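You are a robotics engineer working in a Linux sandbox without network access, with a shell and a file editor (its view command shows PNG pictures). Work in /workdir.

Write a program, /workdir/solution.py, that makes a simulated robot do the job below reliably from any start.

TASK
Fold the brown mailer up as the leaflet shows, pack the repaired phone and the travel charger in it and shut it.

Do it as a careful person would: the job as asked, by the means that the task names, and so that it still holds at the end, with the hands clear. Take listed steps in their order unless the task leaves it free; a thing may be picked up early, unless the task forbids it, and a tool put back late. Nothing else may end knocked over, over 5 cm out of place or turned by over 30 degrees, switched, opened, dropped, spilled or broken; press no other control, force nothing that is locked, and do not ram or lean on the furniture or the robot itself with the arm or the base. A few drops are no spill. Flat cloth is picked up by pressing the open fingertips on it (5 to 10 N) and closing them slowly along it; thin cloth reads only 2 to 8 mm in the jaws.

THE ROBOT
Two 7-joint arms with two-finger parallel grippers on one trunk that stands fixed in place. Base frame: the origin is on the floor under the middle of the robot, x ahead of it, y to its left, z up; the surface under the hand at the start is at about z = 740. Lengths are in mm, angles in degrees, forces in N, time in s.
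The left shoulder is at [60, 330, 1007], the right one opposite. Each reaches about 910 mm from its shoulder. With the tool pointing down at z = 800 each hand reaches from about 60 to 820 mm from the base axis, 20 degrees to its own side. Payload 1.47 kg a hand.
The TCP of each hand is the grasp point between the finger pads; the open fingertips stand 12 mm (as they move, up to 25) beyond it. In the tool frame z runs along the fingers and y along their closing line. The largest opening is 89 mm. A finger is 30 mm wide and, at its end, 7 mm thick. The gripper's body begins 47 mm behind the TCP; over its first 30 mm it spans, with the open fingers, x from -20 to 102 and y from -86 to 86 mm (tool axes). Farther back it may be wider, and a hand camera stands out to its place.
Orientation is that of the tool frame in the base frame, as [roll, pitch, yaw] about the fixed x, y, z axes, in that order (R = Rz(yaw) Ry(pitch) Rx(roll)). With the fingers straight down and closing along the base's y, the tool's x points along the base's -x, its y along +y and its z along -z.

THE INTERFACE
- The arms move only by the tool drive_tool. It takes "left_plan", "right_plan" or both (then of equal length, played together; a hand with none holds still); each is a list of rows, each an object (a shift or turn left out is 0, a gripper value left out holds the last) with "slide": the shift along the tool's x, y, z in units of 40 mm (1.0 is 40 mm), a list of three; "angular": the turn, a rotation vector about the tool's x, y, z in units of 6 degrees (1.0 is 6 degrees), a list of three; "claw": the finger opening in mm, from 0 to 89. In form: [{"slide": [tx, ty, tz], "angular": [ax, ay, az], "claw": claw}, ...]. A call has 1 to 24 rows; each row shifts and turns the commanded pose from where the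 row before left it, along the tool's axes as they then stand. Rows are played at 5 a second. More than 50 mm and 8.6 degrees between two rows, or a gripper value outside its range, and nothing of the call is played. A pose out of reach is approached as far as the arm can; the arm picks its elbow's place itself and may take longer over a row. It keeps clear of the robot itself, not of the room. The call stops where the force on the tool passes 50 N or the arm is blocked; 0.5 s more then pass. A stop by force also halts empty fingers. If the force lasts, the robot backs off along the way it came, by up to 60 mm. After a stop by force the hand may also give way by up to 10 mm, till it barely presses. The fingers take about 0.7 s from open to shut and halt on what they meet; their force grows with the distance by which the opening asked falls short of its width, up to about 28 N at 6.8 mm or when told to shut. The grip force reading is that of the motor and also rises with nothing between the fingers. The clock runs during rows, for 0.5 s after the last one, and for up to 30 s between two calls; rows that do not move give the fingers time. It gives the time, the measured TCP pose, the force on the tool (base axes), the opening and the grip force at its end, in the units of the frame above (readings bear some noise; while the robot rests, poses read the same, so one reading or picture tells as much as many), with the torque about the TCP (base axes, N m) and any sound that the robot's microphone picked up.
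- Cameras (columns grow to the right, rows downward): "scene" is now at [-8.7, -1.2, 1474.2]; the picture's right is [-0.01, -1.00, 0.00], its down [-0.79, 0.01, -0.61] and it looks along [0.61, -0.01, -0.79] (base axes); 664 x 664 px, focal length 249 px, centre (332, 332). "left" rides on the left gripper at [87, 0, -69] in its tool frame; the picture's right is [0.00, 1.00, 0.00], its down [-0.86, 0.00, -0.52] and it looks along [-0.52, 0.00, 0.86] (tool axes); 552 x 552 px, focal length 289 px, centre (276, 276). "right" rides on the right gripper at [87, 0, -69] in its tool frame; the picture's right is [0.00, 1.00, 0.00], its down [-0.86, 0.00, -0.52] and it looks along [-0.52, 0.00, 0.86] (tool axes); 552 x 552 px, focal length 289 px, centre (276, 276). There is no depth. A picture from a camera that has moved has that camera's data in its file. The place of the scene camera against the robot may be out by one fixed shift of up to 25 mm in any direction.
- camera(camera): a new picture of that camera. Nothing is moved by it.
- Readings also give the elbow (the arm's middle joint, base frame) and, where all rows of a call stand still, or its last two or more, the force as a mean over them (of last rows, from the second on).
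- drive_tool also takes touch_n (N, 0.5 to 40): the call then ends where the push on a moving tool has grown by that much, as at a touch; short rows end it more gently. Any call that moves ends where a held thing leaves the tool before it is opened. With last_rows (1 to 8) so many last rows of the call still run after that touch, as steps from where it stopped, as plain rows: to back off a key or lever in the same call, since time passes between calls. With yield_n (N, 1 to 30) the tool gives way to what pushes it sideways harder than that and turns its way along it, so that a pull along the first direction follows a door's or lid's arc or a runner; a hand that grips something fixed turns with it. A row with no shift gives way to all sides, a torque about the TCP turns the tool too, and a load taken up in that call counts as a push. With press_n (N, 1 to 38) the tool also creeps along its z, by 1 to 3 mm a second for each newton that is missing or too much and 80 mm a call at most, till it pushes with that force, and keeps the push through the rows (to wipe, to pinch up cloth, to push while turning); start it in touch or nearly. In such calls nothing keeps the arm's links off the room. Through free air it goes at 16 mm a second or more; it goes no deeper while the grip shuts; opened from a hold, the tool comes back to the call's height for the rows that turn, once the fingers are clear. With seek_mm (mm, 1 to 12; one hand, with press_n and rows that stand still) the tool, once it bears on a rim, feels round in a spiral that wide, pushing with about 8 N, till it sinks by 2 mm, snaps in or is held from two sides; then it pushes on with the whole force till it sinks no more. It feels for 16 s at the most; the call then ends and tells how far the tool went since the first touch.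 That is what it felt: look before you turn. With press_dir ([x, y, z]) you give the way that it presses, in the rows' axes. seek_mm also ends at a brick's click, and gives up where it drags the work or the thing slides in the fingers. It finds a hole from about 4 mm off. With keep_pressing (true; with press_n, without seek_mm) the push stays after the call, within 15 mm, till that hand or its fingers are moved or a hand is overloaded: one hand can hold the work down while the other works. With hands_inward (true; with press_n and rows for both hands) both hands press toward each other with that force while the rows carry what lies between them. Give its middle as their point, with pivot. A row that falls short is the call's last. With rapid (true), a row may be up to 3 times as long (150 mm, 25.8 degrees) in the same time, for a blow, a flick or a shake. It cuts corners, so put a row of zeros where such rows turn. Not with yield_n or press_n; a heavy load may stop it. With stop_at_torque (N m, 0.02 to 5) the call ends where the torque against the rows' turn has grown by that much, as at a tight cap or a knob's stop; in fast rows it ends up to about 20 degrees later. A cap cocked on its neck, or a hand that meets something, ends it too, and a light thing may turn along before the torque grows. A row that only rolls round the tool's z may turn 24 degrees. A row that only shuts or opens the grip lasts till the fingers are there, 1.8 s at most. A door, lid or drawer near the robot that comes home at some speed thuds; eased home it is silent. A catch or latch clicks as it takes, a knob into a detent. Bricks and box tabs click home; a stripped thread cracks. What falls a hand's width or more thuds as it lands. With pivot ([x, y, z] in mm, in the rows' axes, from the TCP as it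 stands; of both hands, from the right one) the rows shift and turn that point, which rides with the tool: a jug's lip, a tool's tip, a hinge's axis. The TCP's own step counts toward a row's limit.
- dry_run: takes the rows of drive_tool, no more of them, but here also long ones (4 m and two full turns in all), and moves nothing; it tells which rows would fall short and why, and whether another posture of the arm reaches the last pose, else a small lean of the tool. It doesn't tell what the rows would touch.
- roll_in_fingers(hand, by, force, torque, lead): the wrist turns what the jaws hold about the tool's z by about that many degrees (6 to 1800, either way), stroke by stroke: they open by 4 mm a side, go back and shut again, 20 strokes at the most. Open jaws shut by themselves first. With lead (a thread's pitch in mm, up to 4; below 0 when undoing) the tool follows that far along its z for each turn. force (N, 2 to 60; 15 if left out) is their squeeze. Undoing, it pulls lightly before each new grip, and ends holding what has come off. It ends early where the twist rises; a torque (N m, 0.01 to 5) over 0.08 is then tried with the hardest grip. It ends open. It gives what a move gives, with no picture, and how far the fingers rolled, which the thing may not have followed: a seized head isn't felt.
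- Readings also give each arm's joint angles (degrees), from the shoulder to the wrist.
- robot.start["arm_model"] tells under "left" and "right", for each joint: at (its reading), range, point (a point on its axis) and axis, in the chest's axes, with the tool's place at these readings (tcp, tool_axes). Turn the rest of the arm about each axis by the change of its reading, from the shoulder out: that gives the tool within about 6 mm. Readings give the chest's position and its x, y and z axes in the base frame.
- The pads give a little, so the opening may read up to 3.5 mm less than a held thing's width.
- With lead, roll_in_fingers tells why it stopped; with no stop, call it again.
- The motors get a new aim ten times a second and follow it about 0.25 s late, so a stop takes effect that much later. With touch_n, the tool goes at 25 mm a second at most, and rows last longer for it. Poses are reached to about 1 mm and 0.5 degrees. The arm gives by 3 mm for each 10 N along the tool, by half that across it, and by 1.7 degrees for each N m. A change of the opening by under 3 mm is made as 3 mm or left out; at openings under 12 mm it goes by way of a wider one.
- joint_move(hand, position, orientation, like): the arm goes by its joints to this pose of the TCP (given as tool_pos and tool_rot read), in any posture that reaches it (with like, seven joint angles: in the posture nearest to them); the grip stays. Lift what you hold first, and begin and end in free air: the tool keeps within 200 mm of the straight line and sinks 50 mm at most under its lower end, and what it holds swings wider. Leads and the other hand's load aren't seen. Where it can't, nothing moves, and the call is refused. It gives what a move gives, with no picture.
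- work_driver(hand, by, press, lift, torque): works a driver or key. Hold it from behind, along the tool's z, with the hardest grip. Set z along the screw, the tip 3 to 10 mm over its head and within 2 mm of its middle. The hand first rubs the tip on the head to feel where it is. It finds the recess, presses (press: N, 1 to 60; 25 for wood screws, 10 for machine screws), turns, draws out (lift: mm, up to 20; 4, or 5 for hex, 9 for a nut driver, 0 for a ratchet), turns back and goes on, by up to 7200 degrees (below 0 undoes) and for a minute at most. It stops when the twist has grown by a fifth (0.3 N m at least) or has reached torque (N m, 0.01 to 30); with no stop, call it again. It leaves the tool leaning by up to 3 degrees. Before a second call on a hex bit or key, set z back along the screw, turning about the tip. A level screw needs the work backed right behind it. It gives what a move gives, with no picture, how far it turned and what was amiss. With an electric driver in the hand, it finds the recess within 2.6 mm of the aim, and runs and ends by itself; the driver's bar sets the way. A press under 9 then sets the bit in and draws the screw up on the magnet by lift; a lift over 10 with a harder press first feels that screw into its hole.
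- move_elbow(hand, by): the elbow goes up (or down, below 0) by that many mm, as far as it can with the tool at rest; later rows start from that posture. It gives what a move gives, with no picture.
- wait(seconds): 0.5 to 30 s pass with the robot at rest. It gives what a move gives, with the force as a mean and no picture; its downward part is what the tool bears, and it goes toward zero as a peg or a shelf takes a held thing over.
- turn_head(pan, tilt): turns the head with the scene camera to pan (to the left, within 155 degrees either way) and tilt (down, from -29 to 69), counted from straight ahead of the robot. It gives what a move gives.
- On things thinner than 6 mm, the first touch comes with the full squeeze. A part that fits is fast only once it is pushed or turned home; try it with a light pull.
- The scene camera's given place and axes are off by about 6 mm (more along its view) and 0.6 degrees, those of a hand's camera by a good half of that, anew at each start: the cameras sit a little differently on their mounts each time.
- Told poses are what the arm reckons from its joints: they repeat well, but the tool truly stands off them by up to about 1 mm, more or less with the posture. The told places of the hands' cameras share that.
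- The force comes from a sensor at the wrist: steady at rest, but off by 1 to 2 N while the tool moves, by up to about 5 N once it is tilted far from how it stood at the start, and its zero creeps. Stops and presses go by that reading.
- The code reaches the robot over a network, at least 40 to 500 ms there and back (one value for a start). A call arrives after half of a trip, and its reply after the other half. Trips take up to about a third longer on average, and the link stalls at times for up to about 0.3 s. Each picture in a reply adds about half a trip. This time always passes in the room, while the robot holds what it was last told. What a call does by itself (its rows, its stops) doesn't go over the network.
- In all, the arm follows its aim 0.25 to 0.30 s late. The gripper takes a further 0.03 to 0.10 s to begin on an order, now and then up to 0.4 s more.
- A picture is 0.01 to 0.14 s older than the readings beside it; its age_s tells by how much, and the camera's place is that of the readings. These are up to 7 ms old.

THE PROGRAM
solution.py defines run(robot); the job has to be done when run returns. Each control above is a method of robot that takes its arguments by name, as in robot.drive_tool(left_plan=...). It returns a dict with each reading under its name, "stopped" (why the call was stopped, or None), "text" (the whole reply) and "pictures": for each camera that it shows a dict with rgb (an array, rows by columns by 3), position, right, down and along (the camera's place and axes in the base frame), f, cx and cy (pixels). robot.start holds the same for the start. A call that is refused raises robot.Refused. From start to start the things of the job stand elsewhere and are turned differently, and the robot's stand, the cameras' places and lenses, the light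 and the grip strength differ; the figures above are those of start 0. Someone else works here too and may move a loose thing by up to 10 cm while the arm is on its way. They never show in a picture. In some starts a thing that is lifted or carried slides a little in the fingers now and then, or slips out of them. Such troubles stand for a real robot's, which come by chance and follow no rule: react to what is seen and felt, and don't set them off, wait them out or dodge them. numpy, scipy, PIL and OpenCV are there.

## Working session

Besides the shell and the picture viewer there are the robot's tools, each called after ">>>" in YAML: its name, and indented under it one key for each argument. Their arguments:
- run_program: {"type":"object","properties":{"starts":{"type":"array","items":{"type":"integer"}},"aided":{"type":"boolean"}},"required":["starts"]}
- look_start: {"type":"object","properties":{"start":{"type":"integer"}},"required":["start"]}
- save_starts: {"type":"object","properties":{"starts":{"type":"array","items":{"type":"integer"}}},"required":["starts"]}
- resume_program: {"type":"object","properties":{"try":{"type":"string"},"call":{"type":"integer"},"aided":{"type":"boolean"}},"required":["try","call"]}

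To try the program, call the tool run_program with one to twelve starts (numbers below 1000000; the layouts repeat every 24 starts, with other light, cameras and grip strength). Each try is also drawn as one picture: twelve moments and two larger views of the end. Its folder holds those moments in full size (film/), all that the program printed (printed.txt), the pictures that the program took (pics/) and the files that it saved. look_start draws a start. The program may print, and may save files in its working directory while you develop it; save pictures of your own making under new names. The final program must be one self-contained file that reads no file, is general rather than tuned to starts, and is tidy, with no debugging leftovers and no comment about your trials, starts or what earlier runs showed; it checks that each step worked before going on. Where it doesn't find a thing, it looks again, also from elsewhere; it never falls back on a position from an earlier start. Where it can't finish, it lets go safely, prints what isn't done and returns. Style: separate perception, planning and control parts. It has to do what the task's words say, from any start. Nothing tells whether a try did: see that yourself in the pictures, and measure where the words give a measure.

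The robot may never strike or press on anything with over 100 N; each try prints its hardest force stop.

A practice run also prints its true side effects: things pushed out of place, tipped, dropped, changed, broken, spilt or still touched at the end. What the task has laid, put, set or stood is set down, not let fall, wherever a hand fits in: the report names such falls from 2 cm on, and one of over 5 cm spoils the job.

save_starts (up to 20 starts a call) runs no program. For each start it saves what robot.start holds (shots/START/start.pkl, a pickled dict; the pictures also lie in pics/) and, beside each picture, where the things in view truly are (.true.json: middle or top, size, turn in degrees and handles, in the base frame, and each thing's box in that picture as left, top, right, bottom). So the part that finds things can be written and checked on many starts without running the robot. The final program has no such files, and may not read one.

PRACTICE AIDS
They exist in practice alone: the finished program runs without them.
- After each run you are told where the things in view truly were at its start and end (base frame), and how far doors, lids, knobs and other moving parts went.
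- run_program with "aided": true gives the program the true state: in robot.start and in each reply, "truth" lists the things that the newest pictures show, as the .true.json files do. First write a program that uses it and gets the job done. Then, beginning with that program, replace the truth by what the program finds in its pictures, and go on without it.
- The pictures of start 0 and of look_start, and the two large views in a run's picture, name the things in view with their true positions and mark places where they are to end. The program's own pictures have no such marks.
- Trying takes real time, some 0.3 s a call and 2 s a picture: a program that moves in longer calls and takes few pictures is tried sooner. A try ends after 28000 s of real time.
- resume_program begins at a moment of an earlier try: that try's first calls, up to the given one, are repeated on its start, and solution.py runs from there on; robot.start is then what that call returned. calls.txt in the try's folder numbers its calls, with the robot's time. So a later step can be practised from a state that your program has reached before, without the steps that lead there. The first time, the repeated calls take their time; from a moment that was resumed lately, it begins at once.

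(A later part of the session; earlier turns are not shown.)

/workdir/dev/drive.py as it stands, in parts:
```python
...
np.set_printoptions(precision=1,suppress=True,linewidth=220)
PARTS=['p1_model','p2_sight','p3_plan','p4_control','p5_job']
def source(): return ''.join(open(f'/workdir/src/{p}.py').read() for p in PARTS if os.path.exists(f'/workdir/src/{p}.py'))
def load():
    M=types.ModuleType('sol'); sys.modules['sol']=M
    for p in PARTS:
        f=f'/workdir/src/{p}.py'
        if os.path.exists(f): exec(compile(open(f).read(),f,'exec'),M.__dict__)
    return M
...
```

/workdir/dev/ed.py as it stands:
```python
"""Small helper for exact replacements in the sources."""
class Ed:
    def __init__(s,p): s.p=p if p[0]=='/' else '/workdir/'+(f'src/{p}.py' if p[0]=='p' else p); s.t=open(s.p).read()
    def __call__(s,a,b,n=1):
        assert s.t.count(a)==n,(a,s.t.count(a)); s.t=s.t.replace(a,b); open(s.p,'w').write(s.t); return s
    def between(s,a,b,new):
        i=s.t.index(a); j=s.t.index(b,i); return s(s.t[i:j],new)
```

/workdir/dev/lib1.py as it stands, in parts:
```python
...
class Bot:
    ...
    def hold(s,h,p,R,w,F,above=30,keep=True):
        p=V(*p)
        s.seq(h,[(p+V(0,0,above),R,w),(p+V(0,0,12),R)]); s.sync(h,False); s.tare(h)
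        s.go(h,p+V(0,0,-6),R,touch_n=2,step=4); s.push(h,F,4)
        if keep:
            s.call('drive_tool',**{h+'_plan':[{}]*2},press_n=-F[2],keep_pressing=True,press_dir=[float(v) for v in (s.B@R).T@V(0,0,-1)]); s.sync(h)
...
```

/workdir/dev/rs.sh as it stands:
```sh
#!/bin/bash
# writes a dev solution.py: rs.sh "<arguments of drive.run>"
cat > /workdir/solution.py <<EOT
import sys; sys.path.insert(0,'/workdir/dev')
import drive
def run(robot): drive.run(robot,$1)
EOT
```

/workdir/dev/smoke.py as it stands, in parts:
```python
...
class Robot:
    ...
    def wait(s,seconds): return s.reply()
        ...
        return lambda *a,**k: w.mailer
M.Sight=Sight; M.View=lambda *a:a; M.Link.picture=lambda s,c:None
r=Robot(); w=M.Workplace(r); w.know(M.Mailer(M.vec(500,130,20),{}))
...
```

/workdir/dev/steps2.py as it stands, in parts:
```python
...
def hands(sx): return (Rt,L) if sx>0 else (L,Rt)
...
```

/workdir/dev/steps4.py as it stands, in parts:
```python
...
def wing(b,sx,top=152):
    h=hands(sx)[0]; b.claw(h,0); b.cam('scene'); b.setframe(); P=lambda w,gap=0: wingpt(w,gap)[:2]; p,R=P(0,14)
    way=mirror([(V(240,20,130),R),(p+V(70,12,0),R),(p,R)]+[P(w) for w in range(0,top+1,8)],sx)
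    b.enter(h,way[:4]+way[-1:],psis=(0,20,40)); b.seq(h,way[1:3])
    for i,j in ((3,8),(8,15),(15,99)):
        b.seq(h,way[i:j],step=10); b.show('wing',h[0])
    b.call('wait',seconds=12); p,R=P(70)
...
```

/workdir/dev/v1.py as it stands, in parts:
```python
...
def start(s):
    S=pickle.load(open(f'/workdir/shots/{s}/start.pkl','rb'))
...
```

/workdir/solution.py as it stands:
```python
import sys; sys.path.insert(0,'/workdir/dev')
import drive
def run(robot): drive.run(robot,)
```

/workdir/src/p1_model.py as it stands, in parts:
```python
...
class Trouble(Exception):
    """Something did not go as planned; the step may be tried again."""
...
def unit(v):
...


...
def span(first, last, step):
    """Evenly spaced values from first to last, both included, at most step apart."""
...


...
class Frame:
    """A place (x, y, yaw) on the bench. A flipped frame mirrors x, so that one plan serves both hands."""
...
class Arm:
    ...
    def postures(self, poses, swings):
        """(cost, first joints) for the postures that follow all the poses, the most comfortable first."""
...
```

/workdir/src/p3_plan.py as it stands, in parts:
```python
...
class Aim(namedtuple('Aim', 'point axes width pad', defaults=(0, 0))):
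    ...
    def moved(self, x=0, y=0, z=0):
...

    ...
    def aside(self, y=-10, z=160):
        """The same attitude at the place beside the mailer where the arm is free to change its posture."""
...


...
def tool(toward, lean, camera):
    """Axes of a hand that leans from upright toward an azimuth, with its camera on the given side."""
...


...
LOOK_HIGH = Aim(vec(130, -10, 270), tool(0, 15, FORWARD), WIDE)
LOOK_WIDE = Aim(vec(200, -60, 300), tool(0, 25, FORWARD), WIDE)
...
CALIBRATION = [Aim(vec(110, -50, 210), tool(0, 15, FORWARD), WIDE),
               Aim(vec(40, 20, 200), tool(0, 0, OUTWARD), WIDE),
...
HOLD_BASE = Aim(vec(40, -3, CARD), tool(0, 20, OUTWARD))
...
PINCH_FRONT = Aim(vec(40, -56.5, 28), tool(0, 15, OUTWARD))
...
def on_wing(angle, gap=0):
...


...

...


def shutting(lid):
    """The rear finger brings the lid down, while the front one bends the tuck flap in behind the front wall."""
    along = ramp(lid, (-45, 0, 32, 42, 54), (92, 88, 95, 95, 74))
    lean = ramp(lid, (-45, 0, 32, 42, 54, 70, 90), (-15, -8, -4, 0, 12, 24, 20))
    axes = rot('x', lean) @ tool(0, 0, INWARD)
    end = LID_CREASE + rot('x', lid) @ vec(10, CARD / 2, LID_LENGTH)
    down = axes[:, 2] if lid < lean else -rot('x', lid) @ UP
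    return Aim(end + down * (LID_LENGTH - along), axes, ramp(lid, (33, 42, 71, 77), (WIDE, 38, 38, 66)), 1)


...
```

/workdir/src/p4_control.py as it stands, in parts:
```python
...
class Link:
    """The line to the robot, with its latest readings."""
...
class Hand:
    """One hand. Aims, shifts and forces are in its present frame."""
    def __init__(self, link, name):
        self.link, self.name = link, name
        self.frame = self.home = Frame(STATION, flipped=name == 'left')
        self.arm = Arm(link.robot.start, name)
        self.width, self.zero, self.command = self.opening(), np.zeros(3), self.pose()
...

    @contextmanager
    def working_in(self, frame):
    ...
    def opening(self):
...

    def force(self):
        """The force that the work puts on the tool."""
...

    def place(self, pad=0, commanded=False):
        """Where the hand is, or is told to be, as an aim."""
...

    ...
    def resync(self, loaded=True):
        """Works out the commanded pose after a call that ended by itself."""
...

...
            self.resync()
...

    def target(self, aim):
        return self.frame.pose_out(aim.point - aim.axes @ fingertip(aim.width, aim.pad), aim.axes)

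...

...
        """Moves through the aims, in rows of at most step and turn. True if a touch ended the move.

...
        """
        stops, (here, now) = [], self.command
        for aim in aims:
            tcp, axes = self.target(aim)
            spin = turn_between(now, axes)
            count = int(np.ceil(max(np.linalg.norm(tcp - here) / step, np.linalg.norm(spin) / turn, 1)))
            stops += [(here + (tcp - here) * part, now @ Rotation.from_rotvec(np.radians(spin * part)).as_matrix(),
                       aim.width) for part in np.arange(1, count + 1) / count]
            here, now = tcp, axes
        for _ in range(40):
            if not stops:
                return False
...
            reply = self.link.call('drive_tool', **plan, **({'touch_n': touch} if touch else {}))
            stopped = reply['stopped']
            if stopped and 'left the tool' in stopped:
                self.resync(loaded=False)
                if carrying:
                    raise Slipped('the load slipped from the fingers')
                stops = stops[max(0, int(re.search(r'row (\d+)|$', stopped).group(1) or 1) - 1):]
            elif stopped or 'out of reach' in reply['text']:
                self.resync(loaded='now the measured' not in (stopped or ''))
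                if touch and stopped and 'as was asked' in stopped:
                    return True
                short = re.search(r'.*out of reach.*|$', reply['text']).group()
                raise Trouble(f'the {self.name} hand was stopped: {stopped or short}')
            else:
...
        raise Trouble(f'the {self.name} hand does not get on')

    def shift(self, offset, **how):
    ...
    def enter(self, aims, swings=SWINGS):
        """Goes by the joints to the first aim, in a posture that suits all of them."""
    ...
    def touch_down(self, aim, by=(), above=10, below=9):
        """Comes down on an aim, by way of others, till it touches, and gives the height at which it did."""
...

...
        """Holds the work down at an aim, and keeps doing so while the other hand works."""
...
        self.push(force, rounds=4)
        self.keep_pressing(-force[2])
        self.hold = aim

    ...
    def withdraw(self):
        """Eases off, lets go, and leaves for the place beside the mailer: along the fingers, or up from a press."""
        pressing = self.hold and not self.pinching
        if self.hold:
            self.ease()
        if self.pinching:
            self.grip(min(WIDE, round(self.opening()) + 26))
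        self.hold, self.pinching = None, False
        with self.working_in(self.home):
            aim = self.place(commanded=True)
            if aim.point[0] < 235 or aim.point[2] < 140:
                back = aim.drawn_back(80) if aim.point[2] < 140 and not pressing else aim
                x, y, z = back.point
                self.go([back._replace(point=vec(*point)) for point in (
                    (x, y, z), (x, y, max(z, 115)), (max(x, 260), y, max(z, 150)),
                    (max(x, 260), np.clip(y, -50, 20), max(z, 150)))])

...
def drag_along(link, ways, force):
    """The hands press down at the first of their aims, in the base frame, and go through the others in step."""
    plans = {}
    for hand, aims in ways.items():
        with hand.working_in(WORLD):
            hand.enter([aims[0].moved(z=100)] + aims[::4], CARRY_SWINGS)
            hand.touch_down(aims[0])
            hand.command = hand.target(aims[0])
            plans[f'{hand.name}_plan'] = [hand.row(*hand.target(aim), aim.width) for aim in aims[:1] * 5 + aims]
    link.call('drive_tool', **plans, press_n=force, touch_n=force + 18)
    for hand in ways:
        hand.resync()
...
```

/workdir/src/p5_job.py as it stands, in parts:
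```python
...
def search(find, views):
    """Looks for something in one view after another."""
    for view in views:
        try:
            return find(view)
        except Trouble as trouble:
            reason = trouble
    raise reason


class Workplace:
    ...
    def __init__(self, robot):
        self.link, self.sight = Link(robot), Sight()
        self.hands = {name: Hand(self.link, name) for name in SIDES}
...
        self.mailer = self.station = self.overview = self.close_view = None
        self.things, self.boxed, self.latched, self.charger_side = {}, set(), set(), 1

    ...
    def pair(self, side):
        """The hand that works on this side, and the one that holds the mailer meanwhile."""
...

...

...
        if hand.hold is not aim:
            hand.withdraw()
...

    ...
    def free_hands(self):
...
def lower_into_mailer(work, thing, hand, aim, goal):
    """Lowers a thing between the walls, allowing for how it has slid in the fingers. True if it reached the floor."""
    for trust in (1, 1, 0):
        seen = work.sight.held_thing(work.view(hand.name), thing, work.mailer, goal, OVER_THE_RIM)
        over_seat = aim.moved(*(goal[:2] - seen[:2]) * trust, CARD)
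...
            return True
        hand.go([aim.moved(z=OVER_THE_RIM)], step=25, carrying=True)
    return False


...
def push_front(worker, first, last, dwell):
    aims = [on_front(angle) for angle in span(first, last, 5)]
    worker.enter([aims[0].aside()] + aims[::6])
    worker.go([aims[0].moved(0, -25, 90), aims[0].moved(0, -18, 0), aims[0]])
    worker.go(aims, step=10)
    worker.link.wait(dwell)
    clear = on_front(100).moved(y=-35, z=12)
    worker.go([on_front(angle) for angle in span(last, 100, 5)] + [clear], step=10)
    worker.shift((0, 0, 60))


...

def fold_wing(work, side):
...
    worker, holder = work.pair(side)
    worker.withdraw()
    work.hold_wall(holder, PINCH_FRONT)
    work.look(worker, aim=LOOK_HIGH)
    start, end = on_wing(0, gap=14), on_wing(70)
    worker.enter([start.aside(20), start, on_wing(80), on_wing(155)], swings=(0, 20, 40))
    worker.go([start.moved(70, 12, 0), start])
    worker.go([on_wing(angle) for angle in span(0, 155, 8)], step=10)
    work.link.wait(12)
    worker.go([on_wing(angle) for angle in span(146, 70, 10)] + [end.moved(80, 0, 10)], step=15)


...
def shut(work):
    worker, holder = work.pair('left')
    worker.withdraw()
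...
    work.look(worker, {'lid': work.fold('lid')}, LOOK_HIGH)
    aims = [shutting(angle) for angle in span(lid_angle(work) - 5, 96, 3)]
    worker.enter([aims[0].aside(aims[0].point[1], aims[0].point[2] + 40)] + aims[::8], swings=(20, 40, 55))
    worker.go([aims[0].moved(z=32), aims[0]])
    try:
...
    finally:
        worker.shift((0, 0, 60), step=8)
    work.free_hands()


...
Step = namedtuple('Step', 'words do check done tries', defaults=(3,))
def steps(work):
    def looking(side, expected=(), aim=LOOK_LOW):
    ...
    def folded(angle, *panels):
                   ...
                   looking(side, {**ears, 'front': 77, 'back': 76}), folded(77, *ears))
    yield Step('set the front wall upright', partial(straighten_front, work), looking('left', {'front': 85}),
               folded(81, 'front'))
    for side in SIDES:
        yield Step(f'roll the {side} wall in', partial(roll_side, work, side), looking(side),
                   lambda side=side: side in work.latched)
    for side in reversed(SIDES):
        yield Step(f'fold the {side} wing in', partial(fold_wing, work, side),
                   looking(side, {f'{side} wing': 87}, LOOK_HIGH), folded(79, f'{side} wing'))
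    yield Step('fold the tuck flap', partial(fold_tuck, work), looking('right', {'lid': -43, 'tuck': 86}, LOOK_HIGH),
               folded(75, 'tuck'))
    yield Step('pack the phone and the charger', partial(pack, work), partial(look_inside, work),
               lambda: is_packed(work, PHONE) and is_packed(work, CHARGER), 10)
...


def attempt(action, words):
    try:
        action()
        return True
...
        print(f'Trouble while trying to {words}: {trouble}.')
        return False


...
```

```bash
cd /workdir/dev; python - <<'E'
from ed import Ed
e=Ed('p3_plan')
e("""LOOK_WIDE = Aim(vec(200, -60, 300), tool(0, 25, FORWARD), WIDE)
""","""LOOK_WIDE = Aim(vec(200, -60, 300), tool(0, 25, FORWARD), WIDE)
LOOK_SIDE = Aim(vec(200, -50, 130), tool(0, 55, FORWARD), WIDE)
""")
e("HOLD_RIM = Aim(vec(94.5, -5, 70), tool(0, 85, FORWARD))","HOLD_RIM = Aim(vec(88.5, -5, 70), tool(0, 85, FORWARD))")
e('''def shutting(lid):''','''def nudging():
    """The fingertips nudge the side wall to a known place, so that they can bear on its rim and miss the wing."""
    return [HOLD_RIM._replace(point=vec(x, -5, z)) for x, z in (
        (112, 110), (112, 54), (104, 54), (100, 54), *[(96.2, 54)] * 3, (102, 54), (102, 80))]


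def shutting(lid):''')
e=Ed('p4_control')
e("self.hold, self.pinching = None, False\n\n    @contextmanager","self.hold, self.pinching, self.partner = None, False, None\n\n    @contextmanager")
e('''    def target(self, aim):''','''    def check_hold(self):
        if self.hold and not (self.opening() > 0.6 if self.pinching else self.force()[2] > 3):
            self.resync()
            self.hold = None
            raise Trouble(f'the {self.name} hand has lost its hold')

    def target(self, aim):''')
e('''    def go(self, aims, step=40, turn=8, touch=None, carrying=False):
        """Moves through the aims, in rows of at most step and turn. True if a touch ended the move."""
''','''    def go(self, aims, step=40, turn=8, touch=None, carrying=False, rows=24):
        """Moves through the aims, in rows of at most step and turn. True if a touch ended the move.

        Before every so many rows it makes sure that the other hand still has its hold.
        """
''')
e("            plan = {f'{self.name}_plan': [self.row(*stop) for stop in stops[:24]]}","            self.partner.check_hold()\n            plan = {f'{self.name}_plan': [self.row(*stop) for stop in stops[:rows]]}")
e("stops = stops[24:]","stops = stops[rows:]")
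e('''    def press(self, aim, force):
        """Holds the work down at an aim, and keeps doing so while the other hand works."""
        above = aim._replace(point=vec(*aim.point[:2], 110))
        self.enter([aim.aside(), above, aim])
        self.touch_down(aim, by=[above])
''','''    def press(self, aim, force, by=()):
        """Holds the work down at an aim, and keeps doing so while the other hand works."""
        by = by or [aim._replace(point=vec(*aim.point[:2], 110))]
        self.enter([aim.aside(), by[0], aim])
        self.touch_down(aim, by)
''')
e("hand.shift((0, 0, 160))","hand.shift((0, 0, 110))")
e=Ed('p5_job')
e("""        self.hands = {name: Hand(self.link, name) for name in SIDES}
""","""        self.hands = {name: Hand(self.link, name) for name in SIDES}
        for hand, partner in permutations(self.hands.values()):
            hand.partner = partner
""")
e('''        return self.hands[side], self.hands['left' if side == 'right' else 'right']''','''        return self.hands[side], self.hands[side].partner''')
e('''    def hold_down(self, hand, aim, force):
        if hand.hold is not aim:
            hand.withdraw()
            hand.press(aim, force)''','''    def hold_down(self, hand, aim, force, by=()):
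        if hand.hold is not aim:
            hand.withdraw()
            hand.press(aim, force, by)''')
e('''        if hand.touch_down(over_seat, above=OVER_THE_RIM - CARD) < aim.point[2] + 30:
            return True
''','''        height = hand.touch_down(over_seat, above=OVER_THE_RIM - CARD) - over_seat.point[2]
        if height < 27:
            if height > 10:  # it stands on the edge of the other thing
                hand.touch_down(over_seat.moved(*3 * unit(goal[:2] - work.mailer.place[:2])), above=height + 3)
            return True
''')
e("""start, on_wing(80), on_wing(160)]""","""start, on_wing(80), on_wing(155)]""")
e("span(0, 160, 8)], step=10)","span(0, 155, 8)], step=10)")
e("[on_wing(angle) for angle in span(150, 70, 10)]","[on_wing(angle) for angle in span(146, 70, 10)]")
e("""def fold_wing(work, side):
""",'''def fold_wing(work, side):
    """Leaves a wing a little short of square, so that it will spring against the side wall and hold the lid."""
''')
e("""{f'{side} wing': 91}, LOOK_HIGH), folded(83, f'{side} wing'))""","""{f'{side} wing': 87}, LOOK_HIGH), folded(79, f'{side} wing'))""")
e("work.hold_down(holder, HOLD_RIM, (0, 0, -12))","work.hold_down(holder, HOLD_RIM, (0, 0, -12), nudging())")
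e("""    worker.go(aims, step=10)
    worker.shift((0, 0, 60), step=8)
    work.free_hands()""","""    try:
        worker.go(aims, step=10, rows=8)
        work.link.wait(15)
    finally:
        worker.shift((0, 0, 60), step=8)
    work.free_hands()""")
e("""    yield Step('shut the lid', partial(shut, work), looking('left', {'lid': 91}, LOOK_HIGH), partial(is_shut, work))""",
"""    yield Step('shut the lid', partial(shut, work), looking('left', {'lid': 91, 'tuck': 90}, LOOK_SIDE),
               partial(is_shut, work), 4)""")
e("    except Trouble as trouble:\n        print(f'Trouble","    except (Trouble, ValueError) as trouble:\n        print(f'Trouble")
E
python smoke.py; python - <<'E'
import drive,pickle,numpy as np
M=drive.load(); st=pickle.load(open('/workdir/shots/0/start.pkl','rb'))
class R: start=st
L=M.Link(R)
for name in('left','right'):
  for x in(430,450,474):
    h=M.Hand(L,name); h.frame=M.Frame((x,0,-90),name=='left')
    for lab,aims in(('side',[M.LOOK_SIDE.aside(),M.LOOK_SIDE,M.LOOK_SIDE.aside(z=130)]),('nudge',[M.HOLD_RIM.aside(),*M.nudging()])):
        p=h.arm.postures([h.target(a) for a in aims],M.SWINGS); print(name,x,lab,[(round(c),q.round().astype(int).tolist()) for c,q in p[:2]])
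E
```

```text
undefined: []
12 35 0 12   trouble in loosen the back wall : the left hand has lost its hold
  trouble in loosen the back wall : the left hand has lost its hold
34   trouble in raise the back wall : the left hand has lost its hold
25   trouble in loosen the front wall : the left hand has lost its hold
25   trouble in raise the front wall : the left hand has lost its hold
25   trouble in fold the right ears in : the left hand has lost its hold
26   trouble in fold the left ears in : the right hand has lost its hold
21   trouble in set the front wall upright : the right hand has lost its hold
22 59 52 38 43 34 34   trouble in shut the lid : the right hand has lost its hold
23 = 520
left 430 side [(19, [-18, -2, -1, 140, 53, 75, 130]), (20, [-114, 19, 98, 142, 39, 63, 142])]
left 430 nudge [(0, [-74, 29, 45, 133, 50, 84, 122]), (8, [-31, 21, 0, 131, 60, 99, 114])]
left 450 side [(4, [-103, 19, 88, 138, 39, 62, 142]), (8, [-16, 2, -3, 136, 54, 75, 131])]
left 450 nudge [(0, [-69, 30, 42, 129, 51, 84, 123]), (8, [-29, 23, 0, 128, 62, 99, 115])]
left 474 side [(0, [-91, 20, 77, 134, 39, 62, 143]), (8, [-18, 5, 0, 132, 54, 75, 132])]
left 474 nudge [(0, [-64, 32, 40, 125, 52, 85, 125]), (8, [-28, 26, 0, 123, 63, 99, 117])]
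right 430 side [(19, [-18, -2, -1, 140, 53, 76, 130]), (20, [-114, 19, 98, 142, 39, 63, 142])]
right 430 nudge [(0, [-74, 29, 45, 133, 50, 84, 122]), (8, [-31, 21, 0, 131, 60, 99, 114])]
right 450 side [(5, [-103, 19, 88, 138, 39, 62, 142]), (8, [-16, 2, -3, 136, 54, 75, 131])]
right 450 nudge [(0, [-69, 30, 42, 129, 51, 84, 123]), (8, [-29, 23, 0, 128, 62, 99, 115])]
right 474 side [(0, [-91, 20, 78, 134, 39, 62, 143]), (8, [-17, 5, 0, 132, 54, 75, 132])]
right 474 nudge [(0, [-64, 32, 39, 125, 52, 85, 125]), (8, [-28, 26, 0, 123, 63, 99, 117])]
```

```bash
cd /workdir/dev; sed -i 's/^M.Sight=Sight;/M.Hand.check_hold=lambda s:None; M.Sight=Sight;/' smoke.py; python smoke.py
cat > halfshut.py <<'E'
"""Test: the first pass of shutting ends early, so that the check and the second pass are exercised."""
import os
def patch(M,S):
    S.log.write(os.getcwd()+'\n')
    if not os.getcwd().endswith(('start6','start14')): return
    span=M.span; n=[0]
    def short(a,b,c):
        if b==96 and c==3 and not n[0]: n[0]=1; b=72
        return span(a,b,c)
    M.span=short
E
./rs.sh "patch=__import__('halfshut').patch"; cat ../solution.py
```

```text
undefined: []
12 35 0 12   trouble in loosen the back wall : the finger did not find the edge of the card
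53 55   trouble in loosen the front wall : the finger did not find the edge of the card
42 19 43 38 17 59 52 38 43 34 34 40 = 626
import sys; sys.path.insert(0,'/workdir/dev')
import drive
def run(robot): drive.run(robot,patch=__import__('halfshut').patch)
```

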